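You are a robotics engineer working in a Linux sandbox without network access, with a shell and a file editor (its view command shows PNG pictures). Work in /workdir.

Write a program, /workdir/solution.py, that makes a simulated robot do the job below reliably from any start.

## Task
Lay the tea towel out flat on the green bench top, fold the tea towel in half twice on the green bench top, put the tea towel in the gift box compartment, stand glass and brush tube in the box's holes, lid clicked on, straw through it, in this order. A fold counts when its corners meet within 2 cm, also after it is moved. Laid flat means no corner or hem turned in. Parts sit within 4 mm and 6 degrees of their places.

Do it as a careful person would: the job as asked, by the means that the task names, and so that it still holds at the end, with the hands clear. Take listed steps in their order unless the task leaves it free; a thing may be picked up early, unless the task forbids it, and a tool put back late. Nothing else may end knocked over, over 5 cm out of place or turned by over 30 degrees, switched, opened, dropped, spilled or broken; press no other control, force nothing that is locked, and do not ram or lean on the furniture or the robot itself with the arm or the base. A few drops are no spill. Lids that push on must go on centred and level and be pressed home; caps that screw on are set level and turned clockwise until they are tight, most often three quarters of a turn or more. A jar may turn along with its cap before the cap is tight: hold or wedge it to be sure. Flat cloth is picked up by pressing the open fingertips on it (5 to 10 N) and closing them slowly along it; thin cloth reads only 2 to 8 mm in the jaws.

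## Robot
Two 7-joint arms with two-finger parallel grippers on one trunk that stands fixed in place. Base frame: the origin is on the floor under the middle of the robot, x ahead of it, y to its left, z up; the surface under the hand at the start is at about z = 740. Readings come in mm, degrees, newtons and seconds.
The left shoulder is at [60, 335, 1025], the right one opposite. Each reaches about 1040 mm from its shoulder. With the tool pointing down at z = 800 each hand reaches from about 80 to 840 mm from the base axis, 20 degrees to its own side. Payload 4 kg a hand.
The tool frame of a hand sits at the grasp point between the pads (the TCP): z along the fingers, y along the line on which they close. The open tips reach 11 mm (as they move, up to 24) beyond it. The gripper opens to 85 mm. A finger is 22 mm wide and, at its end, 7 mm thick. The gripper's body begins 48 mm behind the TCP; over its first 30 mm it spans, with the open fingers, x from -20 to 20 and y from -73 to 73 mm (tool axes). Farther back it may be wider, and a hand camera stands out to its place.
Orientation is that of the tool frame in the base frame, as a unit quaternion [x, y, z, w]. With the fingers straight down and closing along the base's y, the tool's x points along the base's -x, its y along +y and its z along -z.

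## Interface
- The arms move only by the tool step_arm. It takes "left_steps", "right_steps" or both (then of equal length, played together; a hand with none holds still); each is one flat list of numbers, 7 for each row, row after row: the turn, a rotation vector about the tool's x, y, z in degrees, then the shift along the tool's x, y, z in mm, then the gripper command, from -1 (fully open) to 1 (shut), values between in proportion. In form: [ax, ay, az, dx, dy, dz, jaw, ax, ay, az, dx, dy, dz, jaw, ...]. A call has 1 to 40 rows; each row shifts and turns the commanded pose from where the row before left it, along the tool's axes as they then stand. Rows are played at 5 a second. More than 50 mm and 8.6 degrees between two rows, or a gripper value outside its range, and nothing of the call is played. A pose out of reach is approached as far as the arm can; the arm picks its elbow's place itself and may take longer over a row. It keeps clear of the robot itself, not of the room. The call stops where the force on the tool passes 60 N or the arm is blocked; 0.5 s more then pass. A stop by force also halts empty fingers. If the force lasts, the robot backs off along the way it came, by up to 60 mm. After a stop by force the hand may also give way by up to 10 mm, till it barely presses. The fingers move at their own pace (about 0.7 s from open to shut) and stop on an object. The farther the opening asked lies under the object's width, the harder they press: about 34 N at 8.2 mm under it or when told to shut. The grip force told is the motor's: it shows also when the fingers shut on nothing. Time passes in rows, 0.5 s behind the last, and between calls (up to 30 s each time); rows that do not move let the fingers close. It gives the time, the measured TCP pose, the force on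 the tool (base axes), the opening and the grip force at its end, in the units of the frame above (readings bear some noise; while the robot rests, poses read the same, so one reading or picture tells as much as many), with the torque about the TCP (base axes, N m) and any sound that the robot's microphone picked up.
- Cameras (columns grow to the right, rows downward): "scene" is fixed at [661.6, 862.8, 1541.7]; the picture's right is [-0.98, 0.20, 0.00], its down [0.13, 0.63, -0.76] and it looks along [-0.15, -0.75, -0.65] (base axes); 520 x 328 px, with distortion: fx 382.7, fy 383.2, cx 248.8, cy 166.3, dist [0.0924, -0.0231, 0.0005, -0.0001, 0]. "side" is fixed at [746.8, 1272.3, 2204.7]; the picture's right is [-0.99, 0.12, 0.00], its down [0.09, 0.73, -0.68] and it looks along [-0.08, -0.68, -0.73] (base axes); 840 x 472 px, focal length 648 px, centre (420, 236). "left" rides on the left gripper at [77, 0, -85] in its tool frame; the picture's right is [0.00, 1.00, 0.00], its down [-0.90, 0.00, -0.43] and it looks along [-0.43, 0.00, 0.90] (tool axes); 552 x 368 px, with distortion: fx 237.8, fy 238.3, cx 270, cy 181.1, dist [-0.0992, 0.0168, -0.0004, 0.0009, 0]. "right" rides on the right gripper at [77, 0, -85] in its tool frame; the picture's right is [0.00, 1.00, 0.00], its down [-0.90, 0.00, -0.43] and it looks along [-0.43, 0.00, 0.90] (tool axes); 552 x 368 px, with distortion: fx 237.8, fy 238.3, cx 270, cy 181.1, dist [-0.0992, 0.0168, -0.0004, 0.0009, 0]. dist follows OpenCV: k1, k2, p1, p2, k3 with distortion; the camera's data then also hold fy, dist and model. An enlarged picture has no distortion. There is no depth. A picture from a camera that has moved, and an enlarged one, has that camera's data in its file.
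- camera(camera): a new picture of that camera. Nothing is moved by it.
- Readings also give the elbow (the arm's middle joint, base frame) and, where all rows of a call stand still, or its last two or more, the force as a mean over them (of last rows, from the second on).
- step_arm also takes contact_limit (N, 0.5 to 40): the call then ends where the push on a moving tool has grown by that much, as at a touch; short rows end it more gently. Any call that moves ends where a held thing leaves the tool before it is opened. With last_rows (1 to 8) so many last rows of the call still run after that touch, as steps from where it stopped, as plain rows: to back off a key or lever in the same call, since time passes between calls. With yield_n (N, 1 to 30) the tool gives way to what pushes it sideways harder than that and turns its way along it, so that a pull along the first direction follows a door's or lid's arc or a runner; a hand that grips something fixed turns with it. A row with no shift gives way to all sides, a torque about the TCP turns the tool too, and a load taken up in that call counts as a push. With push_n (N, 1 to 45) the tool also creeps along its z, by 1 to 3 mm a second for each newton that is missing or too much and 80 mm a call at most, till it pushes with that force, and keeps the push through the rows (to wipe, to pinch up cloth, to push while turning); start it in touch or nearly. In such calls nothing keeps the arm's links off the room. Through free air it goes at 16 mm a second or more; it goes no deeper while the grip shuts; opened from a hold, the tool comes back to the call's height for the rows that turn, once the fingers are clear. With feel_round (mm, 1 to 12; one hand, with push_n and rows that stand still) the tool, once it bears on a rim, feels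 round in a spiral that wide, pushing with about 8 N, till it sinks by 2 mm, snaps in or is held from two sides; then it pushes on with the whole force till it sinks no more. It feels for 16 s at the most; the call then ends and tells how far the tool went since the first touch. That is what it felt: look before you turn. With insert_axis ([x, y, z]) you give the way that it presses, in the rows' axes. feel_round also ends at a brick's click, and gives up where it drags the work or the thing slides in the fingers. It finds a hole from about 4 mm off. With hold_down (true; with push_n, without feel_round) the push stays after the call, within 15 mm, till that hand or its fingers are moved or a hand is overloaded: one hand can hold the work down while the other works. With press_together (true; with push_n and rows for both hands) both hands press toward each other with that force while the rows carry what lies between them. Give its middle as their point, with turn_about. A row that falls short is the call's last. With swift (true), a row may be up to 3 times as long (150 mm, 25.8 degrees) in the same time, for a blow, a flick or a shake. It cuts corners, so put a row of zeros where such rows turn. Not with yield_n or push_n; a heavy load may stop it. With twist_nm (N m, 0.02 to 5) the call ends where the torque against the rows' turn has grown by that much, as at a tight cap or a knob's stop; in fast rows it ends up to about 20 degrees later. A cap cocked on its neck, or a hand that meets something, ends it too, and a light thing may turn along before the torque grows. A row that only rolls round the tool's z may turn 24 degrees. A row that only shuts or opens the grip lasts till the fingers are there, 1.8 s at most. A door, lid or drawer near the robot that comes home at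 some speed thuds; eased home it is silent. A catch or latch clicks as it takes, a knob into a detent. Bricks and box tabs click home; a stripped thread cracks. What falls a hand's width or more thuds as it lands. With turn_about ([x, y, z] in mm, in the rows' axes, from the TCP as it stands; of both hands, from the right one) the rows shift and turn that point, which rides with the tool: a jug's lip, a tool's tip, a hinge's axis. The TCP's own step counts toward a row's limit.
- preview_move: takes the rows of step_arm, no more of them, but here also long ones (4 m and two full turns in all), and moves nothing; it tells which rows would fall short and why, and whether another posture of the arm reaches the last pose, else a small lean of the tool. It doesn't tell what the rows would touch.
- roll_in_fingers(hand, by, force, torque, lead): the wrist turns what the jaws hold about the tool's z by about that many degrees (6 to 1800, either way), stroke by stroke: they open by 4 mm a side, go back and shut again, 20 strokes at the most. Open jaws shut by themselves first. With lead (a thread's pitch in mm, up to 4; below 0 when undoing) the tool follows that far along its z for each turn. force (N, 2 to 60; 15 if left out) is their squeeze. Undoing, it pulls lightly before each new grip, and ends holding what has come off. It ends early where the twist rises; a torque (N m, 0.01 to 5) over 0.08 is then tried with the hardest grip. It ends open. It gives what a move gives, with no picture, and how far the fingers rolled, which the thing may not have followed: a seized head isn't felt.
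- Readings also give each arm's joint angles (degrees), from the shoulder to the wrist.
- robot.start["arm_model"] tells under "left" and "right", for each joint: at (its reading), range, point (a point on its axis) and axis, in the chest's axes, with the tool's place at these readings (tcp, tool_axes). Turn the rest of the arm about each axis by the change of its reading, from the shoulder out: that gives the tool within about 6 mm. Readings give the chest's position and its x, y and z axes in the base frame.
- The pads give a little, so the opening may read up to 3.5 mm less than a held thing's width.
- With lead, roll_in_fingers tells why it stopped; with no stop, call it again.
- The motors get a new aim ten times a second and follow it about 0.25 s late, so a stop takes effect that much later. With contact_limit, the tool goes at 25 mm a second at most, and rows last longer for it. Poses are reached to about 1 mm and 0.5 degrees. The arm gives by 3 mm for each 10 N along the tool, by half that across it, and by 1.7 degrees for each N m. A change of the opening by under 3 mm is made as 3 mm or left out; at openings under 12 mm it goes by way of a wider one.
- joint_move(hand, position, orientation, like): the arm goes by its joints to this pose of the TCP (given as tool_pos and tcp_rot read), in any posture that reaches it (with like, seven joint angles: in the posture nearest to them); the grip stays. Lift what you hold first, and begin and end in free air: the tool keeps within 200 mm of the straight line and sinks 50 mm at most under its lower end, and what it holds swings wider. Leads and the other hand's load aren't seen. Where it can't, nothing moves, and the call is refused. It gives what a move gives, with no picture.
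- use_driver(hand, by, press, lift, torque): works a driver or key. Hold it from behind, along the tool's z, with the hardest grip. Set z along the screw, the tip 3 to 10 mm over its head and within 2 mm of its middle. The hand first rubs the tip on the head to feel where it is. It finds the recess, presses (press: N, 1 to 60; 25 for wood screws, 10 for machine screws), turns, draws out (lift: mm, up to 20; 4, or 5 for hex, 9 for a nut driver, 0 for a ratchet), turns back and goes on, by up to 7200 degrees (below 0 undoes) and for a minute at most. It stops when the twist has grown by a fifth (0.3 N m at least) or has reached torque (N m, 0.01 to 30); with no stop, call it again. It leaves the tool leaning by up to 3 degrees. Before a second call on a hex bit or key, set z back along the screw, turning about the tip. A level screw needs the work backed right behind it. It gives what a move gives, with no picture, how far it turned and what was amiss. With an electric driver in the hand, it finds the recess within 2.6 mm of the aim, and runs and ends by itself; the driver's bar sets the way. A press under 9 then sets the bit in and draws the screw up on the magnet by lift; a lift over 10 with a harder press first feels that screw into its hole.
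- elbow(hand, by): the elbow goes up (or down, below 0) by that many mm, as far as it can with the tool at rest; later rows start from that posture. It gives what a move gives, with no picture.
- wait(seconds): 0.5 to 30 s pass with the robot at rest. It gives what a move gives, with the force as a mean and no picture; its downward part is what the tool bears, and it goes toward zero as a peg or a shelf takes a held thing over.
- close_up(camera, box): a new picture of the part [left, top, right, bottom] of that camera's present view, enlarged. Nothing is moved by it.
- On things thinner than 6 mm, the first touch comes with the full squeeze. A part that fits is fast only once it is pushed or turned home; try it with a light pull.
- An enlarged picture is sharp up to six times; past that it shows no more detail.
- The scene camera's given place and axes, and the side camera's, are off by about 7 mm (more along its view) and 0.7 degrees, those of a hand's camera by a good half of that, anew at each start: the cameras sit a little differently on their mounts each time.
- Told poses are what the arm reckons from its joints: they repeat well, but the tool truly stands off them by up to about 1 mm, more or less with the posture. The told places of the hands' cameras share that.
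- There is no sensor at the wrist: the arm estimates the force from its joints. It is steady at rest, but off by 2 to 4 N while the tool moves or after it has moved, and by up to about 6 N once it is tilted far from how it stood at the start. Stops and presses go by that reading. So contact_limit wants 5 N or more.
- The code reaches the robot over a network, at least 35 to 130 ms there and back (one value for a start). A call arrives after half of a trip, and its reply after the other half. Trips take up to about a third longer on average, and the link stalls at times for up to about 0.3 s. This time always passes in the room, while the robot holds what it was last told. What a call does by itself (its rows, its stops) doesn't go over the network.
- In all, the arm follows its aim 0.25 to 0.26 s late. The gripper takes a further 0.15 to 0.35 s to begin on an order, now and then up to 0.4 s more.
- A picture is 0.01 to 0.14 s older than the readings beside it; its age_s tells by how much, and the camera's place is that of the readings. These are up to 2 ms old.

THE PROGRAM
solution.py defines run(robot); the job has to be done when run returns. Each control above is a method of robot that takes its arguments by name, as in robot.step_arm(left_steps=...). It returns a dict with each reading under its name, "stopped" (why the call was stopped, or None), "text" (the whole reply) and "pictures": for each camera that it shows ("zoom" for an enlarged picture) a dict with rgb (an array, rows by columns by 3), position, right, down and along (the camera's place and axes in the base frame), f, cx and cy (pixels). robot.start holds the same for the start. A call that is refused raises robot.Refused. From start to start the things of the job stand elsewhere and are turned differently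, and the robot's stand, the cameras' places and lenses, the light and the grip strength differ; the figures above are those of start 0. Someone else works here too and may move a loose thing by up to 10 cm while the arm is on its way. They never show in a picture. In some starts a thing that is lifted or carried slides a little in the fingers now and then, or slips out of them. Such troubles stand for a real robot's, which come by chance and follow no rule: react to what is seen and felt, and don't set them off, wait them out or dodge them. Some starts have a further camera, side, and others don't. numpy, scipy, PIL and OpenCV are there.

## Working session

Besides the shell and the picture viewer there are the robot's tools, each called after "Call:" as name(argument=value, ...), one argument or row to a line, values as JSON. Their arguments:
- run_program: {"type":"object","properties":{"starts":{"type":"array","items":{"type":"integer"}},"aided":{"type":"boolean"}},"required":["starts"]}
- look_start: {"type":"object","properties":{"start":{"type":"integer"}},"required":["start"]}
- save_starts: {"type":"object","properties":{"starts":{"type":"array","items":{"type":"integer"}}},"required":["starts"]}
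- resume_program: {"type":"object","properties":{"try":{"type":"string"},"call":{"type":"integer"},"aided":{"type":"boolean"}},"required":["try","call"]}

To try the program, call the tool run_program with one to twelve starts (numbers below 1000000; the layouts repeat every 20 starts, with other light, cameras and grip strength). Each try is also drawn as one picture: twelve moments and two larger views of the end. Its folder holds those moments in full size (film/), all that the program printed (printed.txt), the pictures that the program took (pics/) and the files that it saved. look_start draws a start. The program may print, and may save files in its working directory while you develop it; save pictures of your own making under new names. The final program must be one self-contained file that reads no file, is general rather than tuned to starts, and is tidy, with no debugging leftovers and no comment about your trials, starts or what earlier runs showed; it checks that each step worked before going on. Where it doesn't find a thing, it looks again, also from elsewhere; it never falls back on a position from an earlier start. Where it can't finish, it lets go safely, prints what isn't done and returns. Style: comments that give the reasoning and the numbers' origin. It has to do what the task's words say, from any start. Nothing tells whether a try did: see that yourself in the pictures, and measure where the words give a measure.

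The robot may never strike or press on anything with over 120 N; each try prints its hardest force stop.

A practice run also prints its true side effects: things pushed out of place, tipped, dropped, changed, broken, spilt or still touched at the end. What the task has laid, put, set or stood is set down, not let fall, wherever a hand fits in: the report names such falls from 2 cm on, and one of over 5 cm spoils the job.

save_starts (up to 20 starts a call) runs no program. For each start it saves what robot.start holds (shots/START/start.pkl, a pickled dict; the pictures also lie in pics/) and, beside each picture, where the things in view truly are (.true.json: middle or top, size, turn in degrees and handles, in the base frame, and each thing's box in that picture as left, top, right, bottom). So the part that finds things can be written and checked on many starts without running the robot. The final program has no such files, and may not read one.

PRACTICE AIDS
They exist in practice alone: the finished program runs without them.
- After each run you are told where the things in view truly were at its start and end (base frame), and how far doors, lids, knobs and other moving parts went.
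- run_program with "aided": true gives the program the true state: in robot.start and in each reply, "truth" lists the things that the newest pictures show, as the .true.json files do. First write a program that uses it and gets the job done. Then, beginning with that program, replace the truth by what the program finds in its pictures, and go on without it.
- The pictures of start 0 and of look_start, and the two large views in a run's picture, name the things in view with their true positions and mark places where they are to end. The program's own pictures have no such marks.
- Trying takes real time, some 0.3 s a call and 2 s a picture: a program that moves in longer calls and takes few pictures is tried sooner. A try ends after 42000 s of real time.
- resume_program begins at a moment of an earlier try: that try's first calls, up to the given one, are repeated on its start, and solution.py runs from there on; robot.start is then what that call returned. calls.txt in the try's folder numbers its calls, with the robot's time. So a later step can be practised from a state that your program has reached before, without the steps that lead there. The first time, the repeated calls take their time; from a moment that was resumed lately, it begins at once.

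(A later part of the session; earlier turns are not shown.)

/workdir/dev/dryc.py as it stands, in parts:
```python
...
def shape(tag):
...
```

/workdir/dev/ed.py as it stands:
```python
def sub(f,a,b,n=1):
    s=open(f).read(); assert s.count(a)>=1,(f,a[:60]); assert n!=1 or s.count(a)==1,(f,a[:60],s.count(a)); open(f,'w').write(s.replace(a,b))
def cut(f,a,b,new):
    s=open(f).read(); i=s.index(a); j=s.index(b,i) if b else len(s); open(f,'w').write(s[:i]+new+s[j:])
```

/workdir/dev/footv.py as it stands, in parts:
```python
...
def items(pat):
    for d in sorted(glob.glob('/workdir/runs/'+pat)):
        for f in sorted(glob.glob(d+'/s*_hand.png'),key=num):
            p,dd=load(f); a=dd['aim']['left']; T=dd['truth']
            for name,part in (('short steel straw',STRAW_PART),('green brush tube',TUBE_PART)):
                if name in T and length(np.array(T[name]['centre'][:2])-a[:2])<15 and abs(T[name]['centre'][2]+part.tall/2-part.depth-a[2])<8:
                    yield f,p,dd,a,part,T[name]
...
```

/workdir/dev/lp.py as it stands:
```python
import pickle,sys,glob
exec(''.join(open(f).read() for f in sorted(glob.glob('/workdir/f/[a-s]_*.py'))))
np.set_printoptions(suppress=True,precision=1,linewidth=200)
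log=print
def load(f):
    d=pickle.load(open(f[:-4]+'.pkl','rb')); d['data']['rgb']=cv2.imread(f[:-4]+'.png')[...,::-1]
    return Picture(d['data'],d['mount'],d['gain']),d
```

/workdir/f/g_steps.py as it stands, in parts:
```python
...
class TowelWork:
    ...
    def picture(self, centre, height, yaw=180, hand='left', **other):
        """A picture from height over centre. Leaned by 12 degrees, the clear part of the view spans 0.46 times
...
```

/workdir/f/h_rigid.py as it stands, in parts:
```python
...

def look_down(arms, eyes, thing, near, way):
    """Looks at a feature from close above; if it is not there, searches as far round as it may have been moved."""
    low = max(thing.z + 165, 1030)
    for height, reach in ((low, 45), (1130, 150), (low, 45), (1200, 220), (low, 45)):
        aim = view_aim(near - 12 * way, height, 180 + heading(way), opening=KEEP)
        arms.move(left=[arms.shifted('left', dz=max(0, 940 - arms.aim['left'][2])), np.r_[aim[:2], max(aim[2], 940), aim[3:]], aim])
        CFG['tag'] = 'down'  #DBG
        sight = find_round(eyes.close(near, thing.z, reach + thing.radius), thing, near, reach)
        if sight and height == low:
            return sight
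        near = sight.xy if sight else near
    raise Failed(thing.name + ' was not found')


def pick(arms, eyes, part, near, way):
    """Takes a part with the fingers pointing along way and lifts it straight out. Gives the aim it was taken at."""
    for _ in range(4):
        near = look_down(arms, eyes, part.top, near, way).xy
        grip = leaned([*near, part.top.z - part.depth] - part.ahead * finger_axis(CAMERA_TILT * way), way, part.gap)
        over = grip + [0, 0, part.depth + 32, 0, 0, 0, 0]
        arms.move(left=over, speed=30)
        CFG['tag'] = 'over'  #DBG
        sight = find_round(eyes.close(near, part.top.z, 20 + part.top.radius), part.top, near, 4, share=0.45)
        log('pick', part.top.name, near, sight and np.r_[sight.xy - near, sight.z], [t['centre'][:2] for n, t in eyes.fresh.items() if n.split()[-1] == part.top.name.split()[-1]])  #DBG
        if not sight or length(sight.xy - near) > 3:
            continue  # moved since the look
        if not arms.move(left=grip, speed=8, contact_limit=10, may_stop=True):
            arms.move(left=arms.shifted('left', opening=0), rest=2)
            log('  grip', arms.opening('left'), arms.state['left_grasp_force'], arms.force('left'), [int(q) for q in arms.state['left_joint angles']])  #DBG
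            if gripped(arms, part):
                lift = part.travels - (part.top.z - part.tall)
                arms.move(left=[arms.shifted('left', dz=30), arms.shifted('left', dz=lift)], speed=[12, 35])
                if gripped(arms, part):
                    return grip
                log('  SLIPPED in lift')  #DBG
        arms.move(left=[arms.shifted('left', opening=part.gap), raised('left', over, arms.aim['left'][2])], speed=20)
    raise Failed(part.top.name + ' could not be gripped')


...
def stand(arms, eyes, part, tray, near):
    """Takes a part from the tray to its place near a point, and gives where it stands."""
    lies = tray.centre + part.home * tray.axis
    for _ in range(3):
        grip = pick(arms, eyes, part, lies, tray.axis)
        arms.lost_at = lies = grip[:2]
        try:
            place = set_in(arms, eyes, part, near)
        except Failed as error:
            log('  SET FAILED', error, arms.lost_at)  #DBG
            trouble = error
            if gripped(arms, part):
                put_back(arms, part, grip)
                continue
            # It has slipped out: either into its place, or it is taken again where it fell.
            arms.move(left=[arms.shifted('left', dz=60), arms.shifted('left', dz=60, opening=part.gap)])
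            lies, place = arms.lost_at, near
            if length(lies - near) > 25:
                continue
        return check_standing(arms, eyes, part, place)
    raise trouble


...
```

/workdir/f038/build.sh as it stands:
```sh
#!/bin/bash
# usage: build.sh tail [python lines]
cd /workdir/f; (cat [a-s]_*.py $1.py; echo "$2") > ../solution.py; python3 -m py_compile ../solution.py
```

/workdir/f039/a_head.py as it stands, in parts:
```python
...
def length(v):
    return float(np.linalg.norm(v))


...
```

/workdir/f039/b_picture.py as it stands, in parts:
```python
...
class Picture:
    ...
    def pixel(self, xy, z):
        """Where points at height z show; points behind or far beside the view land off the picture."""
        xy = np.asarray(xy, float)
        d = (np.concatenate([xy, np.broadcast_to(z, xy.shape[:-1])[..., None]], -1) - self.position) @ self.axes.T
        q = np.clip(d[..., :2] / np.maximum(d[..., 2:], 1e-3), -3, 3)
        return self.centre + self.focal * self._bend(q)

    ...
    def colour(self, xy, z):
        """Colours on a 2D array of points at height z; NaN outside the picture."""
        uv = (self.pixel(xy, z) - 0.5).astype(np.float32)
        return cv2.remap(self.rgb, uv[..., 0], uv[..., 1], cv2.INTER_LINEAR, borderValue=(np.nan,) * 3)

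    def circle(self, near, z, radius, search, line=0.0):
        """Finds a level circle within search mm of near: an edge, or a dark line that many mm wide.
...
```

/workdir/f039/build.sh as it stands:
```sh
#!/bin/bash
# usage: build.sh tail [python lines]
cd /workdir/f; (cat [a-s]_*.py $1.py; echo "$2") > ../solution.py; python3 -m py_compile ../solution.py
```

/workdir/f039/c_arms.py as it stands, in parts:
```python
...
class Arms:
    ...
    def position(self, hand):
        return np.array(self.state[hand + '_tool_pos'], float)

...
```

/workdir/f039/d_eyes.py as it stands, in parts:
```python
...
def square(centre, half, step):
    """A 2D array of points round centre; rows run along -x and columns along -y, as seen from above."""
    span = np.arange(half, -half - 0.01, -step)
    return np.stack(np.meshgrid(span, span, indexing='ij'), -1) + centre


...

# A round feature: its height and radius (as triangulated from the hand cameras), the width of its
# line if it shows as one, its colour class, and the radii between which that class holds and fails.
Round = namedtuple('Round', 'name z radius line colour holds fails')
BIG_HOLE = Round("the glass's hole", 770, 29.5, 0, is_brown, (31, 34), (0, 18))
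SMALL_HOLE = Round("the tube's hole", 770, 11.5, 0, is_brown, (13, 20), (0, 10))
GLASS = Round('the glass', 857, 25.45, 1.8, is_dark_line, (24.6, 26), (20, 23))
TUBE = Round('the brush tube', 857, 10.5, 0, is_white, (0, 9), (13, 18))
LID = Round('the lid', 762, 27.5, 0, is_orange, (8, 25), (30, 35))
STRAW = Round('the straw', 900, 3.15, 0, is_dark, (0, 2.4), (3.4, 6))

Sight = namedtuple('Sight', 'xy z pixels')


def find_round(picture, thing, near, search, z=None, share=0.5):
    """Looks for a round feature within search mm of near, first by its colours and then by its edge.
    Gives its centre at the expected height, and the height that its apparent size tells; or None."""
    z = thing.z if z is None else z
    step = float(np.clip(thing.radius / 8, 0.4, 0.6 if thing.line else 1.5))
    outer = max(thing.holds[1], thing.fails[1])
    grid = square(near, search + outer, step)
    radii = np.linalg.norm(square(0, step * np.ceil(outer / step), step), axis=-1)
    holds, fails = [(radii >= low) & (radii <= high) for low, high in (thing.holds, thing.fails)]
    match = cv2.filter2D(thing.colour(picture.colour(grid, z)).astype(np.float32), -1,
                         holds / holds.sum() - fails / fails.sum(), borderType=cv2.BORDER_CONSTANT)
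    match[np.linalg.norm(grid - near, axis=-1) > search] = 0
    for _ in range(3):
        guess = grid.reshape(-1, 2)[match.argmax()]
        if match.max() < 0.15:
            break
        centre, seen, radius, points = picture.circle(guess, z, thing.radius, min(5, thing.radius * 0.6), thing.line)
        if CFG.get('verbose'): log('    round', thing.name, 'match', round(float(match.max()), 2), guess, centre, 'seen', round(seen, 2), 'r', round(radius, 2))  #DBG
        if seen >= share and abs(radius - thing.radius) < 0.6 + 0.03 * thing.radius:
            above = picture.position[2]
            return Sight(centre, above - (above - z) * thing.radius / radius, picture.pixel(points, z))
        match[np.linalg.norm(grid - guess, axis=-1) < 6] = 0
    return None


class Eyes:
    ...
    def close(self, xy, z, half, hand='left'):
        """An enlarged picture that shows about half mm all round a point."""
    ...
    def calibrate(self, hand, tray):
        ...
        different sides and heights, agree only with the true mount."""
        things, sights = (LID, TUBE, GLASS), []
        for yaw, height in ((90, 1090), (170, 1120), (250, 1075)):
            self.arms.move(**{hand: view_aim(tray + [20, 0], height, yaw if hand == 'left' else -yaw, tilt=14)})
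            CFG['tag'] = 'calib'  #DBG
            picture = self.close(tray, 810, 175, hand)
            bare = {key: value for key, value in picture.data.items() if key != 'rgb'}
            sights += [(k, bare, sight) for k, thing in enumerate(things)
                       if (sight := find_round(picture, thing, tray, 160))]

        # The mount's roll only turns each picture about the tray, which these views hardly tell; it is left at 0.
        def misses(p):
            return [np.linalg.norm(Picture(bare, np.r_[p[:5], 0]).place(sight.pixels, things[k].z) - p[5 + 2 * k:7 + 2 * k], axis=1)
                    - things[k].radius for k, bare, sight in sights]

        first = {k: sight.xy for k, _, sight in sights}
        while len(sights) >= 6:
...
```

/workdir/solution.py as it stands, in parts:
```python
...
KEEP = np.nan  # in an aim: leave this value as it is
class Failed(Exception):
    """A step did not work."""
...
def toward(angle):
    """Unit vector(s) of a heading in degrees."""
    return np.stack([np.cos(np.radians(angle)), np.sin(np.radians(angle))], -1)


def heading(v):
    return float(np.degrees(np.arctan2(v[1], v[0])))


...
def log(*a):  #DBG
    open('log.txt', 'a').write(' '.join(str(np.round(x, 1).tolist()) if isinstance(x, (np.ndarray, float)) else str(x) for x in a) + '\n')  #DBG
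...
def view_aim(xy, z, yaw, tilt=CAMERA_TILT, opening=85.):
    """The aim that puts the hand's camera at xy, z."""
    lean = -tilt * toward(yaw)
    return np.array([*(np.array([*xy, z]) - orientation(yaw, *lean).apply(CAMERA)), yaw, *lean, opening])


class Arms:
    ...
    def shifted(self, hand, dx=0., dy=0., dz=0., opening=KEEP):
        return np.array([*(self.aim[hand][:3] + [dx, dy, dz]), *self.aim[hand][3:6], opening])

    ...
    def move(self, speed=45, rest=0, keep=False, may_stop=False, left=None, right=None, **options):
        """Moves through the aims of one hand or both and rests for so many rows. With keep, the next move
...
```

View /tmp/m.png

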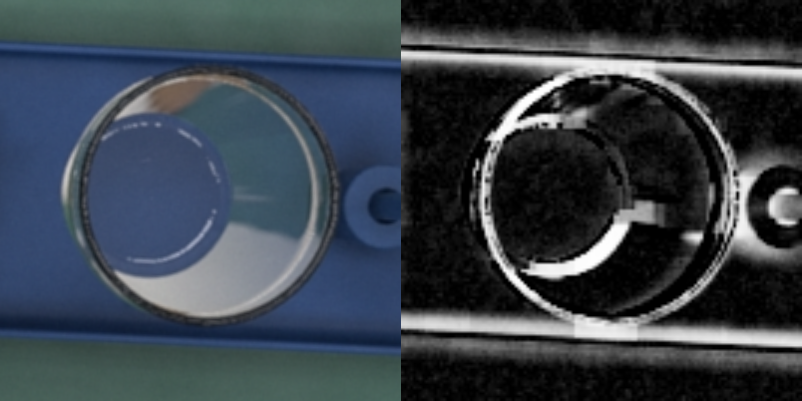

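```bash
cd /workdir; ls -d runs/0[34]* | sed 's/_start.*//' | sort | uniq -c; cat > dev/roundstat.py <<'E'
exec(open('/workdir/dev/lp.py').read())
import collections
def cands(picture, thing, near, search, z):
    step = float(np.clip(thing.radius / 8, 0.4, 0.6 if thing.line else 1.5))
    outer = max(thing.holds[1], thing.fails[1])
    grid = square(near, search + outer, step)
    radii = np.linalg.norm(square(0, step * np.ceil(outer / step), step), axis=-1)
    holds, fails = [(radii >= low) & (radii <= high) for low, high in (thing.holds, thing.fails)]
    match = cv2.filter2D(thing.colour(picture.colour(grid, z)).astype(np.float32), -1, holds / holds.sum() - fails / fails.sum(), borderType=cv2.BORDER_CONSTANT)
    match[np.linalg.norm(grid - near, axis=-1) > search] = 0
    for _ in range(3):
        guess = grid.reshape(-1, 2)[match.argmax()]
        m=match.max()
        if m < 0.15: break
        centre, seen, radius, points = picture.circle(guess, z, thing.radius, min(5, thing.radius * 0.6), thing.line)
        yield m,centre,seen,radius
        match[np.linalg.norm(grid - guess, axis=-1) < 6] = 0
NAMES={'gift glass':(GLASS,56),'green brush tube':(TUBE,56),'dark gift lid':(LID,9),'short steel straw':(STRAW,77.5)}
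out=[]
for pat in sys.argv[1:]:
  for f in sorted(glob.glob(pat)):
    p,d=load(f)
    for n,(thing,up) in NAMES.items():
        t=d['truth'].get(n)
        if not t or 'centre' not in t: continue
        c=np.array(t['centre']); z=c[2]+up
        if abs(z-thing.z)>6 or length(c[:2]-p.position[:2])>60 or t.get('tilt',0)>3: continue
        u,v=p.pixel(c[:2],z)
        h,w=p.rgb.shape[:2]
        if not (0.2*w<u<0.8*w and 0.2*h<v<0.8*h): continue
        if n=='gift glass' and 'dark gift lid' in d['truth'] and d['truth']['dark gift lid']['centre'][2]>800: continue
        for m,centre,seen,radius in cands(p,thing,c[:2]+[3,4],70,thing.z):
            out.append((n,f,m,seen,radius-thing.radius,length(centre-c[:2]),length(c[:2]-p.position[:2]),p.position[2]-z))
pickle.dump(out,open('/tmp/rs.pkl','wb'))
E
time python3 dev/roundstat.py 'runs/03[5-9]*/s*_down.png' 'runs/04*/s*_down.png' 2>&1 | tail -3
cat > /tmp/t.py <<'E'
import pickle,numpy as np
np.set_printoptions(suppress=True,precision=2,linewidth=200)
o=pickle.load(open('/tmp/rs.pkl','rb'))
for n in sorted({x[0] for x in o}):
    a=np.array([x[2:] for x in o if x[0]==n]); t=a[:,3]<3.5
    print(n,'true',t.sum(),'false',(~t).sum())
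    print('  true match',np.percentile(a[t,0],[0,2,10,50]),'seen',np.percentile(a[t,1],[0,2,10,50]),'dr',np.percentile(a[t,2],[0,2,50,98,100]))
    if (~t).any(): print('  false match',np.percentile(a[~t,0],[50,90,98,100]),'seen',np.percentile(a[~t,1],[50,90,98,100]))
    for x in sorted([x for x in o if x[0]==n and x[5]<3.5],key=lambda x:x[3])[:6]: print('    T',x[1],np.array(x[2:]))
    for x in sorted([x for x in o if x[0]==n and x[5]>=3.5],key=lambda x:-x[3])[:4]: print('    F',x[1],np.array(x[2:]))
E
python3 /tmp/t.py
```

```text
      1 runs/030
      1 runs/031
      1 runs/032
      1 runs/033
      1 runs/034
      1 runs/035
      1 runs/036
      1 runs/037
     12 runs/038
     12 runs/039
      6 runs/040
      4 runs/041
dark gift lid true 69 false 0
  true match [0.78 0.8  0.82 0.89] seen [0.93 0.93 0.97 1.  ] dr [-0.17 -0.16  0.12  0.18  0.18]
    T runs/039_start609/s50_down.png [  1.     0.93   0.13   1.36  10.75 267.21]
    T runs/039_start609/s50_down.png [  0.9    0.93   0.13   1.37  10.75 267.21]
    T runs/039_start609/s50_down.png [  0.84   0.93   0.13   1.37  10.75 267.21]
    T runs/039_start602/s39_down.png [  1.     0.97  -0.05   1.82  50.45 267.3 ]
    T runs/039_start602/s39_down.png [  0.85   0.97  -0.05   1.82  50.45 267.3 ]
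    T runs/039_start606/s54_down.png [  1.     0.97   0.07   0.91  13.37 269.38]
gift glass true 49 false 82
  true match [0.19 0.2  0.35 0.56] seen [0.18 0.19 0.48 0.76] dr [-0.33 -0.3   0.02  0.22  0.32]
  false match [0.18 0.22 0.23 0.24] seen [0.   0.18 0.23 0.25]
    T runs/041_start604/s11_down.png [  0.19   0.18   0.11   2.55  14.49 176.77]
    T runs/039_start604/s44_down.png [  0.2    0.19   0.32   1.88  15.   176.62]
    T runs/040_start604/s11_down.png [  0.2    0.19  -0.16   2.38  13.95 175.53]
    T runs/041_start602/s12_down.png [  0.24   0.26   0.13   1.78  28.76 271.56]
    T runs/041_start602/s13_down.png [  0.56   0.43  -0.3    1.54  28.37 171.56]
    T runs/041_start602/s11_down.png [  0.6    0.49  -0.33   1.67  29.9  171.64]
    F runs/039_start608/s78_down.png [  0.22   0.25  -0.47  50.64  17.85 165.29]
    F runs/039_start602/s44_down.png [  0.23   0.24  -0.26  43.48  13.45 173.31]
    F runs/039_start601/s49_down.png [  0.22   0.22   0.4   51.12  16.55 169.91]
    F runs/039_start619/s42_down.png [  0.21   0.21  -0.72  40.58  10.14 173.95]
green brush tube true 99 false 24
  true match [0.55 0.56 0.59 0.74] seen [0.76 0.82 0.99 1.  ] dr [-0.2  -0.13  0.06  0.17  0.17]
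  false match [0.66 0.75 0.87 0.91] seen [0.43 0.52 0.54 0.54]
    T runs/039_start602/s45_down.png [  0.65   0.76   0.07   0.88  33.64 171.63]
    T runs/039_start602/s45_down.png [  1.     0.81   0.03   0.92  33.64 171.63]
    T runs/039_start602/s45_down.png [  0.59   0.82   0.02   0.94  33.64 171.63]
    T runs/039_start606/s53_down.png [  0.66   0.93  -0.2    0.97  14.46 174.4 ]
    T runs/039_start606/s53_down.png [  1.     0.94  -0.2    0.98  14.46 174.4 ]
    T runs/039_start608/s84_down.png [  1.     0.97  -0.04   2.5   18.54 163.88]
    F runs/039_start619/s48_down.png [  0.57   0.54  -0.32  57.77  11.55 174.15]
    F runs/039_start601/s55_down.png [  0.76   0.53   0.52  37.98  16.32 169.18]
    F runs/040_start604/s22_down.png [  0.66   0.53   0.01  43.26  15.62 177.22]
    F runs/041_start604/s23_down.png [  0.62   0.5   -0.02  45.12  15.36 177.15]
short steel straw true 21 false 42
  true match [0.95 0.95 0.96 0.98] seen [0.96 0.96 1.   1.  ] dr [-0.52 -0.46  0.07  0.13  0.14]
  false match [0.78 0.87 0.88 0.89] seen [0.51 0.58 0.68 0.68]
    T runs/039_start613/s56_down.png [  0.98   0.96   0.09   1.6   13.44 169.85]
    T runs/039_start617/s90_down.png [  0.97   0.97   0.09   1.77  12.41 166.58]
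    T runs/039_start601/s63_down.png [  0.98   1.     0.07   0.99  14.23 161.01]
    T runs/039_start602/s58_down.png [  0.95   1.    -0.01   1.94  31.35 165.2 ]
    T runs/039_start604/s63_down.png [  0.97   1.     0.09   1.02  13.51 169.61]
    T runs/039_start606/s61_down.png [  0.98   1.     0.06   0.9   14.09 165.4 ]
    F runs/040_start602/s30_down.png [  0.78   0.68  -0.53  44.17  45.53 229.87]
    F runs/040_start602/s32_down.png [  0.76   0.68   0.01  53.    43.56 300.74]
    F runs/039_start604/s63_down.png [  0.82   0.65  -0.96  46.69  13.51 169.61]
    F runs/040_start604/s30_down.png [  0.82   0.62  -0.93  47.28  13.96 170.02]
real	0m7.534s
user	0m7.510s
sys	0m0.228s
```

```bash
cd /workdir; cat > /tmp/t.py <<'E'
import pickle,numpy as np
np.set_printoptions(suppress=True,precision=2,linewidth=200)
o=pickle.load(open('/tmp/rs.pkl','rb'))
for n in sorted({x[0] for x in o}):
    best={}
    for x in o:
        if x[0]==n and x[5]<3.5 and x[3]>best.get(x[1],[0]*4)[3]: best[x[1]]=x
    a=np.array([x[2:] for x in best.values()])
    print(n,len(a),'  true match',np.percentile(a[:,0],[0,2,10,50]),'seen',np.percentile(a[:,1],[0,2,10,50]),'dr',np.percentile(a[:,2],[0,2,50,98,100]))
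    for x in sorted(best.values(),key=lambda x:x[3])[:7]: print('    T',x[1],np.array(x[2:]))
E
python3 dev/roundstat.py 'runs/0[1-4]*/s*_down.png' 2>&1 | tail -3; python3 /tmp/t.py;  python3 dev/roundstat.py 'runs/0[1-4]*/s*_over.png' 2>&1 | tail -3; echo OVER; python3 /tmp/t.py; grep -h "^pick" runs/0[1-4]*/log.txt | grep -c None;  grep -h "^pick" runs/0[1-4]*/log.txt | wc -l
```

```text
dark gift lid 53   true match [0.82 0.89 1.   1.  ] seen [0.93 0.97 0.99 1.  ] dr [-0.17 -0.11  0.1   0.19  0.19]
    T runs/039_start609/s50_down.png [  1.     0.93   0.13   1.36  10.75 267.21]
    T runs/020_start1/s22_down.png [  1.     0.97   0.08   0.75  14.89 237.97]
    T runs/023_start1/s47_down.png [  1.     0.97   0.12   1.74  13.16 268.37]
    T runs/028_start307/s22_down.png [  0.89   0.97  -0.09   2.24  16.93 276.14]
    T runs/039_start606/s54_down.png [  1.     0.97   0.07   0.91  13.37 269.38]
    T runs/029_start402/s51_down.png [  1.     0.99   0.1    1.12  12.8  268.33]
    T runs/029_start404/s51_down.png [  1.     0.99   0.02   1.61  21.09 262.25]
gift glass 111   true match [0.24 0.24 0.36 0.57] seen [0.26 0.44 0.58 0.81] dr [-0.75 -0.32 -0.02  0.18  0.22]
    T runs/041_start602/s12_down.png [  0.24   0.26   0.13   1.78  28.76 271.56]
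    T runs/029_start405/s45_down.png [  0.24   0.38  -0.75   2.46   8.67 168.7 ]
    T runs/041_start602/s13_down.png [  0.56   0.43  -0.3    1.54  28.37 171.56]
    T runs/028_start307/s10_down.png [  0.41   0.47  -0.15   1.91  14.87 179.91]
    T runs/041_start602/s11_down.png [  0.6    0.49  -0.33   1.67  29.9  171.64]
    T runs/029_start419/s42_down.png [  0.42   0.51   0.14   1.09  23.51 176.34]
    T runs/041_start602/s15_down.png [  0.57   0.51  -0.25   1.89  30.02 171.35]
green brush tube 100   true match [0.56 0.59 1.   1.  ] seen [0.82 0.94 1.   1.  ] dr [-0.2  -0.14  0.02  0.17  0.27]
    T runs/039_start602/s45_down.png [  0.59   0.82   0.02   0.94  33.64 171.63]
    T runs/028_start312/s21_down.png [  0.71   0.93  -0.2    0.2   12.96 169.63]
    T runs/039_start606/s53_down.png [  1.     0.94  -0.2    0.98  14.46 174.4 ]
    T runs/039_start608/s84_down.png [  1.     0.97  -0.04   2.5   18.54 163.88]
    T runs/020_start1/s16_down.png [  1.     0.99   0.04   0.77  14.   164.98]
    T runs/023_start1/s46_down.png [  1.     0.99  -0.08   1.21  13.95 173.27]
    T runs/039_start617/s82_down.png [  1.     0.99  -0.09   1.21  14.07 174.49]
short steel straw 49   true match [0.92 0.93 0.95 0.98] seen [0.79 0.95 1.   1.  ] dr [-0.52 -0.36  0.07  0.15  0.18]
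    T runs/021_start133/s37_down.png [  0.93   0.79   0.1    3.19  56.65 291.26]
    T runs/039_start613/s56_down.png [  0.98   0.96   0.09   1.6   13.44 169.85]
    T runs/029_start405/s68_down.png [  0.95   0.97   0.15   0.81   8.01 162.19]
    T runs/039_start617/s90_down.png [  0.97   0.97   0.09   1.77  12.41 166.58]
    T runs/028_start305/s29_down.png [  0.97   0.99   0.12   0.72  16.05 173.62]
    T runs/020_start1/s29_down.png [  0.96   1.     0.03   0.86  12.38 164.87]
    T runs/020_start19/s29_down.png [  0.99   1.     0.03   1.    18.06 162.19]
OVER
dark gift lid 48   true match [0.77 0.99 1.   1.  ] seen [0.99 0.99 1.   1.  ] dr [-0.22 -0.21  0.14  0.28  0.29]
    T runs/020_start1/s23_over.png [  1.     0.99   0.04   0.55  26.31 155.37]
    T runs/028_start312/s23_over.png [  1.     0.99   0.13   0.77  27.24 152.42]
    T runs/020_start11/s23_over.png [  1.     1.     0.2    0.9   26.08 154.12]
    T runs/020_start19/s23_over.png [  1.     1.    -0.09   1.24  25.34 152.9 ]
    T runs/021_start111/s23_over.png [  1.     1.     0.04   1.04  30.94 166.75]
    T runs/021_start122/s23_over.png [  1.     1.    -0.2    0.74  26.72 159.03]
    T runs/021_start133/s23_over.png [  1.     1.    -0.09   1.26  29.49 150.77]
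gift glass 52   true match [0.43 0.45 0.5  0.57] seen [0.65 0.68 0.69 0.81] dr [-0.21 -0.2   0.12  0.29  0.36]
    T runs/028_start307/s11_over.png [  0.63   0.65  -0.19   2.05  30.83 149.23]
    T runs/023_start8/s35_over.png [  0.52   0.68   0.1    1.69  36.08 141.88]
    T runs/021_start122/s11_over.png [  0.61   0.69  -0.19   1.11  31.37 146.42]
    T runs/028_start304/s09_over.png [  0.55   0.69   0.03   1.27  29.95 141.57]
    T runs/039_start613/s38_over.png [  0.57   0.69   0.14   0.91  32.53 146.58]
    T runs/040_start613/s14_over.png [  0.54   0.69   0.16   0.96  33.09 145.81]
    T runs/041_start613/s14_over.png [  0.59   0.69   0.13   1.36  33.6  146.48]
green brush tube 50   true match [0.56 0.57 0.59 1.  ] seen [0.71 0.72 0.74 0.76] dr [-0.21 -0.16  0.09  0.22  0.22]
    T runs/029_start410/s94_over.png [  1.     0.71   0.01   1.83  35.11 142.26]
    T runs/029_start402/s46_over.png [  0.7    0.72   0.16   0.97  34.32 141.53]
    T runs/029_start415/s43_over.png [  1.     0.72  -0.21   0.28  32.73 138.06]
    T runs/029_start417/s44_over.png [  0.74   0.72   0.14   2.14  31.72 153.35]
    T runs/021_start111/s17_over.png [  1.     0.74  -0.01   0.85  36.97 151.66]
    T runs/021_start122/s17_over.png [  1.     0.74  -0.01   0.62  32.06 145.12]
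    T runs/028_start306/s17_over.png [  0.72   0.74   0.17   0.75  33.56 145.06]
short steel straw 45   true match [0.95 0.96 0.96 0.97] seen [1. 1. 1. 1.] dr [0.14 0.14 0.28 0.33 0.35]
    T runs/020_start1/s30_over.png [  0.97   1.     0.26   1.16  32.31 140.97]
    T runs/020_start19/s30_over.png [  0.98   1.     0.14   0.63  29.66 139.97]
    T runs/021_start111/s30_over.png [  0.98   1.     0.26   0.63  37.17 153.46]
    T runs/021_start122/s30_over.png [  0.99   1.     0.14   1.03  33.3  146.53]
    T runs/021_start133/s30_over.png [  0.99   1.     0.24   0.74  35.61 136.28]
    T runs/023_start1/s55_over.png [  0.98   1.     0.27   1.55  32.28 141.57]
    T runs/023_start8/s54_over.png [  0.97   1.     0.3    1.55  35.43 140.97]
6
202
```

```bash
cd /workdir; grep -h "^pick" runs/0[1-4]*/log.txt /dev/null -H | grep None; grep -H "^set" runs/0[1-4]*/log.txt | awk -F'moved' '{split($2,a,/[][,]/); if (a[2]*a[2]+a[3]*a[3]>25) print}' | cut -c1-170; tail -12 runs/039_start602/printed.txt
```

```text
runs/029_start405/log.txt:pick the lid [312.9, 47.5] None [[313.0, -18.0]]
runs/039_start604/log.txt:pick the straw [367.6, -109.2] None [[399.0, -142.0]]
runs/039_start604/log.txt:pick the straw [368.7, -106.4] None [[399.0, -142.0]]
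runs/039_start604/log.txt:pick the straw [368.3, -105.5] None [[399.0, -142.0]]
runs/039_start604/log.txt:pick the straw [368.8, -104.7] None [[399.0, -142.0]]
runs/040_start614/log.txt:pick the lid [299.2, 38.6] None [[311.0, -50.0]]
runs/028_start300/log.txt:set the glass [443.8, 78.4] moved [-1.0, -5.5] z 766.7 [-29, 29, -50, 117, -1, 31, 66]
runs/040_start602/log.txt:set the brush tube [552.8, 4.1] moved [0.3, 13.4] z 759.7 [-18, 49, -79, 81, 38, 63, 24]
runs/040_start602/log.txt:set the brush tube [549.9, 12.1] moved [-2.9, 7.9] z 758.0 [-20, 48, -78, 82, 36, 62, 27]
The gift box is packed.
```

```bash
cd /workdir; cat f/e_scene.py; cat f/a_head.py; cat f/c_arms.py
```

```text
# ---------------------------------------------------------------- box and tray

# big and small are the holes; axis points from the insert into the compartment.
Box = namedtuple('Box', 'big small axis insert compartment corners')
Tray = namedtuple('Tray', 'centre axis corners')
BOX_RIM = BENCH + 40
PARKED = [400, -430, 1080, -150, 0, 0, 85]  # the right hand, out of the left one's way and view
LOOKOUTS = ((520, 80), (480, -100), (600, 200))


def corners_of(centre, axis, long, wide):
    return np.array([centre + a * long / 2 * axis + b * wide / 2 * left_of(axis) for a in (-1, 1) for b in (-1, 1)])


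def box_in(eyes, picture, hand):
    """The box, told by its brown insert (280 x 70) and the two holes in it, 80 mm apart; or None."""
    grid = square(np.array([560., 50.]), 480, 2)
    for points in blobs(is_brown(picture.colour(grid, BIG_HOLE.z)), grid):
        middle, along, long, wide = rectangle(points)
        if not (200 < long < 320 and 45 < wide < 110):
            continue
        CFG['tag'] = 'insert'  #DBG
        closer = eyes.close(middle, BIG_HOLE.z, 165, hand)
        big = find_round(closer, BIG_HOLE, middle, 130)
        small = big and find_round(closer, SMALL_HOLE, big.xy + 80 * np.sign((middle - big.xy) @ along) * along, 20)
        if small:
            along = unit(small.xy - big.xy)
            insert = small.xy + 15.5 * along
            sides = [picture.colour(square(insert + 100 * sign * left_of(along), 30, 3), BENCH + 10) for sign in (1, -1)]
            axis = left_of(along) * (1 if is_white(sides[0]).mean() > is_white(sides[1]).mean() else -1)
            # The box is 300 x 290; its middle lies 109 mm and the compartment's 145 mm from the holes' line.
            return Box(big.xy, small.xy, axis, insert, insert + 145 * axis, corners_of(insert + 109 * axis, axis, 300, 290))
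    return None


def tray_in(picture):
    """The blue tray (280 x 95), its axis pointing away from the lid's end, else to the right; or None."""
    grid = square(np.array([500., 0.]), 400, 2)
    blue = cv2.morphologyEx(is_blue(picture.colour(grid, BENCH + 10)).astype(np.uint8), cv2.MORPH_CLOSE, np.ones((9, 9)))
    for points in blobs(blue, grid):
        centre, axis, long, wide = rectangle(points)
        if 240 < long < 330 and 75 < wide < 130:
            lid = [is_orange(picture.colour(square(centre + s * 100 * axis, 20, 2), LID.z)).mean() for s in (1, -1)]
            axis = axis * (np.sign(lid[1] - lid[0]) if max(lid) > 0.3 else -np.sign(axis[1]))
            return Tray(centre, axis, corners_of(centre, axis, 280, 95))
    return None


def survey(arms, eyes, hand='left'):
    """Finds box and tray from high above, from further places if need be."""
    box = tray = None
    for place in LOOKOUTS:
        arms.unwind(hand)
        arms.move(**{'right': PARKED, hand: view_aim(place, 1280, 165 if hand == 'left' else -195)})
        CFG['tag'] = 'survey'  #DBG
        picture = eyes.wide(hand)
        box, tray = box or box_in(eyes, picture, hand), tray or tray_in(picture)
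        if box and tray:
            log('survey box', box.compartment, heading(box.axis), 'tray', tray.centre, heading(tray.axis), 'true', [(eyes.truth[n].get('top') or eyes.truth[n]['centre'])[:2] + [eyes.truth[n]['yaw']] for n in ('gift box compartment', 'narrow parts tray') if n in eyes.truth])  #DBG
            return box, tray
    raise Failed('the %s was not found' % ('tray' if box else 'gift box'))


"""Pack a gift box: flatten and twice fold a tea towel, then stand glass, brush tube, lid and straw."""
import re
from collections import namedtuple

import cv2
import numpy as np
from scipy.optimize import least_squares
from scipy.spatial.transform import Rotation

BENCH = 740.0
SHOULDER = {'left': np.array([60., 335., 1025.]), 'right': np.array([60., -335., 1025.])}
HANDS = ('left', 'right')
KEEP = np.nan  # in an aim: leave this value as it is


class Failed(Exception):
    """A step did not work."""


# ---------------------------------------------------------------- plane geometry

def unit(v):
    v = np.asarray(v, float)
    return v / (np.linalg.norm(v) + 1e-9)


def length(v):
    return float(np.linalg.norm(v))


def toward(angle):
    """Unit vector(s) of a heading in degrees."""
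    return np.stack([np.cos(np.radians(angle)), np.sin(np.radians(angle))], -1)


def heading(v):
    return float(np.degrees(np.arctan2(v[1], v[0])))


def left_of(v):
    return np.array([-v[1], v[0]])


def turned(v, angle):
    c, s = toward(angle)
    return np.array([c * v[0] - s * v[1], s * v[0] + c * v[1]])


def nearest(angle, to, period=360):
    """The angle, changed by whole periods so that it comes nearest to another."""
    return to + (angle - to + period / 2) % period - period / 2


import time, pickle, traceback  #DBG
T0 = time.time(); CFG = {}; NSHOT = [0]  #DBG
def log(*a):  #DBG
    open('log.txt', 'a').write(' '.join(str(np.round(x, 1).tolist()) if isinstance(x, (np.ndarray, float)) else str(x) for x in a) + '\n')  #DBG
# ---------------------------------------------------------------- arms
# An aim is [x, y, z, yaw, lean x, lean y, opening]: the TCP, the hand's turn about the vertical
# (its camera then lies toward yaw + 180), the way and angle by which the fingers point off the
# vertical, and the opening. Yaws do not wrap: the left wrist turns through about 60..330 degrees,
# the right one through -330..-60.

CAMERA = np.array([77., 0., -85.])  # in the tool frame
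CAMERA_TILT = 25.5  # a hand leaned by this much toward its camera's side looks straight down
WRIST_BACK = 309.5  # from the TCP to the wrist's centre, by the arm model
WRIST_REACH = 710.0  # shoulder to wrist: 735 with the elbow straight, less a reserve


def orientation(yaw, lean_x=0., lean_y=0.):
    return (Rotation.from_rotvec([lean_y, -lean_x, 0], degrees=True)
            * Rotation.from_euler('z', yaw, degrees=True) * Rotation.from_quat([0, 1, 0, 0]))


def finger_axis(lean):
    angle = np.radians(np.linalg.norm(lean, axis=-1, keepdims=True))
    return np.concatenate([np.radians(lean) * np.sinc(angle / np.pi), -np.cos(angle)], -1)


def tip_length(opening):
    """How far the fingertips reach beyond the TCP: 24 shut and 11 open, as they swing on 57 mm links."""
    return 24 - 57.15 + np.sqrt(57.15 ** 2 - (opening / 2 - 5.5) ** 2)


def lean_to_reach(hand, point, lean=(0., 0.), way=None, reach=WRIST_REACH):
    """The lean, increased along way (away from the shoulder if None) until the point is in reach."""
    way = unit(np.asarray(point[:2]) - SHOULDER[hand][:2] if way is None else way)
    leans = np.asarray(lean) + np.arange(0, 60, 0.5)[:, None] * way
    needs = np.linalg.norm(point - WRIST_BACK * finger_axis(leans) - SHOULDER[hand], axis=1)
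    return leans[int(np.argmin(np.maximum(needs, reach)))]


def raised(hand, aim, z):
    point = np.r_[aim[:2], max(aim[2], z)]
    return np.r_[point, aim[3], lean_to_reach(hand, point, aim[4:6], reach=715), aim[6]]


def view_aim(xy, z, yaw, tilt=CAMERA_TILT, opening=85.):
    """The aim that puts the hand's camera at xy, z."""
    lean = -tilt * toward(yaw)
    return np.array([*(np.array([*xy, z]) - orientation(yaw, *lean).apply(CAMERA)), yaw, *lean, opening])


class Arms:
    """Plays paths of aims as rows of step_arm."""

    def __init__(self, robot):
        self.robot, self.state = robot, robot.start
        self.aim, self.heard, self.lost_at = {}, '', None
        for hand in HANDS:
            # The last joint's angle, counted from the forearm's heading, tells on which turn the yaw is.
            roll = (180 - self.state[hand + '_joint angles'][6]) * (1 if hand == 'left' else -1)
            yaw = heading(self.position(hand) - self.state[hand + '_elbow']) + roll
            self.aim[hand] = np.array([0, 0, 0, yaw, 0, 0, self.opening(hand)], float)
            self._aim_as_measured(hand)

    def position(self, hand):
        return np.array(self.state[hand + '_tool_pos'], float)

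    def rotation(self, hand):
        return Rotation.from_quat(self.state[hand + '_tcp_rot'])

    def opening(self, hand):
        return self.state[hand + '_gripper_width']

    def force(self, hand):
        return np.array(self.state[hand + '_wrist_force'], float)

    def tip(self, hand):
        return self.position(hand) + self.rotation(hand).apply([0, 0, tip_length(self.aim[hand][6])])

    def shifted(self, hand, dx=0., dy=0., dz=0., opening=KEEP):
        return np.array([*(self.aim[hand][:3] + [dx, dy, dz]), *self.aim[hand][3:6], opening])

    def lifted(self, hand, z):
        """The present aim, raised to the height z at least; the hand leans further if the reach asks for it."""
        return raised(hand, self.aim[hand], z)

    def _aim_as_measured(self, hand):
        down = self.rotation(hand).apply([0, 0, 1])
        lean = unit(down[:2]) * np.degrees(np.arccos(min(1, -down[2])))
        yaw = 180 - (orientation(180, *lean).inv() * self.rotation(hand)).as_rotvec(degrees=True)[2]
        self.aim[hand] = np.array([*self.position(hand), nearest(yaw, self.aim[hand][3]), *lean, self.aim[hand][6]])

    def _rows(self, paths, speed):
        """Cuts the paths into rows of at most speed mm and 8 degrees; the hands reach their aims together."""
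        rows = {hand: [self.aim[hand]] for hand in paths}
        for k in range(max(map(len, paths.values()))):
            steps = {hand: np.nan_to_num(path[min(k, len(path) - 1)] - rows[hand][-1]) for hand, path in paths.items()}
            pace = speed[k] if np.ndim(speed) else speed
            # On a leaned hand, changes of yaw and lean partly add up.
            turn = max(np.sqrt(s[3:6] @ s[3:6] + abs(s[3]) * length(s[4:6])) for s in steps.values())
            count = int(np.ceil(max(1, turn / 8, *(length(s[:3]) / pace for s in steps.values())) - 1e-6))
            for hand, step in steps.items():
                start = rows[hand][-1]
                rows[hand] += [start + step * (i + 1) / count for i in range(count)]
        return {hand: aims[1:] for hand, aims in rows.items()}

    def _play(self, rows, **options):
        for hand, aims in rows.items():
            steps = []
            for aim in aims:
                into_tool = orientation(*self.aim[hand][3:6]).inv()
                steps += [*(into_tool * orientation(*aim[3:6])).as_rotvec(degrees=True),
                          *into_tool.apply(aim[:3] - self.aim[hand][:3]), np.clip(1 - aim[6] / 42.5, -1, 1)]
                self.aim[hand] = aim.copy()
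            options[hand + '_steps'] = [float(s) for s in steps]
        self.state = self.robot.step_arm(**options)
        self.heard += str(self.state.get('heard', ''))
        if self.state['stopped'] and 'as much as was asked' not in self.state['stopped']: log('  STOP', self.state['stopped'][:150])  #DBG
        extra = [l for l in self.state['text'].split('\n') if l and not l.startswith(('left_', 'right_', 'time_s', 'chest', 'truth', 'left joints', 'right joints', 'stopped in', 'stops so far'))]  #DBG
        if extra: log('  TEXT', ' | '.join(extra)[:300])  #DBG
        return self.state['stopped']

    def _error(self, hands):
        return max(length(self.position(hand) - self.aim[hand][:3]) for hand in hands)

    def home(self, hand):
        """Brings an empty hand high over the bench, and its arm into the plain posture."""
        side = 1 if hand == 'left' else -1
        self.move(may_stop=True, **{hand: [self.lifted(hand, 950), [480, 335 * side, 1100, 180 * side, 0, 0, KEEP]]})
        try:
            self.state = self.robot.joint_move(hand=hand, position=[480, 335 * side, 1100], like=[0, 25, 0, 80, 0, 75, 0],
                                               orientation=orientation(180).as_quat().tolist())
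        except self.robot.Refused:
            log('  HOME REFUSED')  #DBG
            return
        self.aim[hand][3] = 180 * side
        self._aim_as_measured(hand)
        log('  HOME', hand, self.state[hand + '_joint angles'])  #DBG

    def unwind(self, hand):
        """Near the trunk the shoulder or the wrist may swing over into its mirror posture, in which joints
        soon meet their ends. This brings the arm of an empty hand back from there."""
        joints = self.state[hand + '_joint angles']
        if joints[1] < -25 or max(abs(joints[2]), abs(joints[4])) > 125:
            log('  UNWIND', hand, joints)  #DBG
            self.home(hand)

    def move(self, speed=45, rest=0, keep=False, may_stop=False, left=None, right=None, **options):
        """Moves through the aims of one hand or both and rests for so many rows. With keep, the next move
        goes on from the commanded pose, which keeps up a press; else from the measured one, which
        takes up the arm's error. Gives the reason of a stop; without may_stop, a stop is a failure."""
        paths = {hand: np.atleast_2d(np.array(path, float))
                 for hand, path in zip(HANDS, (left, right)) if path is not None}
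        rows = {hand: aims + aims[-1:] * rest for hand, aims in self._rows(paths, speed).items()}
        stop = None
        while not stop and any(rows.values()):
            part = {hand: aims[:40] for hand, aims in rows.items()}
            stop, done = self._play(part, **options), 40
            if stop:
                row = re.search(r'row (\d+)', stop)
                done = int(row.group(1)) if row else 1
                for hand, aims in part.items():
                    self.aim[hand][[3, 6]] = aims[min(max(done, 1), len(aims)) - 1][[3, 6]]
                    self._aim_as_measured(hand)
            elif not options and self._error(part) > 14:  # the arm may only be late, as when its elbow swings
                log('  SHORT', [(h, self.position(h), self.aim[h].round(), self.state[h + '_joint angles']) for h in part])  #DBG
                stop = self._play({hand: aims[-1:] * 5 for hand, aims in part.items()})
                keep = keep and self._error(part) < 14
                stop = stop or ('the arm does not reach its aim' if self._error(part) > 25 else None)
            rows = {hand: aims[done:] for hand, aims in rows.items()}
            if stop and 'left the tool' in stop:
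                # Also told when cloth merely shifts in the jaws: go on, the callers check their grips.
                stop, self.lost_at = None, self.position('left')[:2]
                if any(rows.values()):
                    rows = self._rows({hand: np.array(aims) for hand, aims in rows.items()}, 49)
        if stop or not (keep or 'contact_limit' in options):
            for hand in paths:
                self._aim_as_measured(hand)
        if stop and not may_stop:
            raise Failed(stop)
        return stop
```

```bash
cd /workdir; cat dev/ed.py; cat > /tmp/e.py <<'E'
exec(open('/workdir/dev/ed.py').read())
f='f/d_eyes.py'
cut(f,"# A round feature: its height","def find_round",'''# A round feature: its height and radius (as triangulated from the hand cameras), the width of its
# line if it shows as one, its colour class, the radii between which that class holds and fails, and
# the share of its edge that must show; the glass's rim is faint where it lies before dark things.
Round = namedtuple('Round', 'name z radius line colour holds fails share')
BIG_HOLE = Round("the glass's hole", 770, 29.5, 0, is_brown, (31, 34), (0, 18), 0.5)
SMALL_HOLE = Round("the tube's hole", 770, 11.5, 0, is_brown, (13, 20), (0, 10), 0.5)
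GLASS = Round('the glass', 857, 25.45, 1.8, is_dark_line, (24.6, 26), (20, 23), 0.33)
TUBE = Round('the brush tube', 857, 10.5, 0, is_white, (0, 9), (13, 18), 0.62)
LID = Round('the lid', 762, 27.5, 0, is_orange, (8, 25), (30, 35), 0.6)
STRAW = Round('the straw', 900, 3.15, 0, is_dark, (0, 2.4), (3.4, 6), 0.75)

Sight = namedtuple('Sight', 'xy z pixels share')


''')
sub(f,"def find_round(picture, thing, near, search, z=None, share=0.5):","def find_round(picture, thing, near, search, z=None, share=1):")
sub(f,'''    Gives its centre at the expected height, and the height that its apparent size tells; or None."""''','''    Gives its centre at the expected height, and the height that its apparent size tells; or None.
    A lower share than the feature's own may be asked for where something hides a part of it."""''')
sub(f,"if seen >= share and","if seen >= min(share, thing.share) and")
sub(f,"picture.pixel(points, z))","picture.pixel(points, z), seen)")
sub(f,"find_round(picture, thing, tray, 160))]","find_round(picture, thing, tray, 160, share=0.5))]")
f='f/h_rigid.py'
cut(f,"def look_down(","def pick(",'''def look_down(arms, eyes, thing, near, way):
    """Looks at a feature from close above; if it is not there, searches as far round as it may have been moved."""
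    def look(xy, height, places, reach):
        aim = view_aim(xy, height, 180 + heading(way), opening=KEEP)
        arms.move(left=[arms.shifted('left', dz=max(0, 940 - arms.aim['left'][2])), np.r_[aim[:2], max(aim[2], 940), aim[3:]], aim])
        CFG['tag'] = 'down'  #DBG
        sights = [find_round(eyes.close(place, thing.z, reach + thing.radius), thing, place, reach) for place in places]
        log('  look', thing.name, xy, height, [(s.xy.round().tolist(), round(float(s.share), 2)) for s in sights if s])  #DBG
        return max(filter(None, sights), key=lambda sight: sight.share, default=None)

    low = max(thing.z + 165, 1030)
    sight = look(near - 12 * way, low, [near], 45)
    for back in (50, 0, 100):  # from each of these, the fingers hide another part of the bench
        if not sight:
            sight = look(near - back * way, 1130, square(near, 85, 85).reshape(-1, 2), 60)
            sight = sight and look(sight.xy - 12 * way, low, [sight.xy], 45)
    if not sight:
        raise Failed(thing.name + ' was not found')
    return sight


''')
sub(f,"    lies = tray.centre + part.home * tray.axis\n","    lies = tray.centre + part.home * tray.axis\n    lies = lies + CFG.get('astray', {}).get(part.top.name, 0)  #DBG\n")
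E
python3 /tmp/e.py; cat > f/t_rigid.py <<'E'
pack_towel = lambda *a: None
_run = run
def run(robot):
    rng = np.random.default_rng(int(abs(robot.start['left_tool_pos'][0] * 10 + robot.start['right_tool_pos'][2] * 10)))
    CFG['astray'] = {n: rng.uniform(70, 105) * toward(rng.uniform(-110, 110)) for n in ('the glass', 'the straw', 'the brush tube')}
    log('ASTRAY', CFG['astray'])
    try: _run(robot)
    except Exception: log('CRASH', traceback.format_exc())
E
f/build.sh t_rigid; python3 -c "import ast;ast.parse(open('solution.py').read())"
```

```text
def sub(f,a,b,n=1):
    s=open(f).read(); assert s.count(a)>=1,(f,a[:60]); assert n!=1 or s.count(a)==1,(f,a[:60],s.count(a)); open(f,'w').write(s.replace(a,b))
def cut(f,a,b,new):
    s=open(f).read(); i=s.index(a); j=s.index(b,i) if b else len(s); open(f,'w').write(s[:i]+new+s[j:])
```

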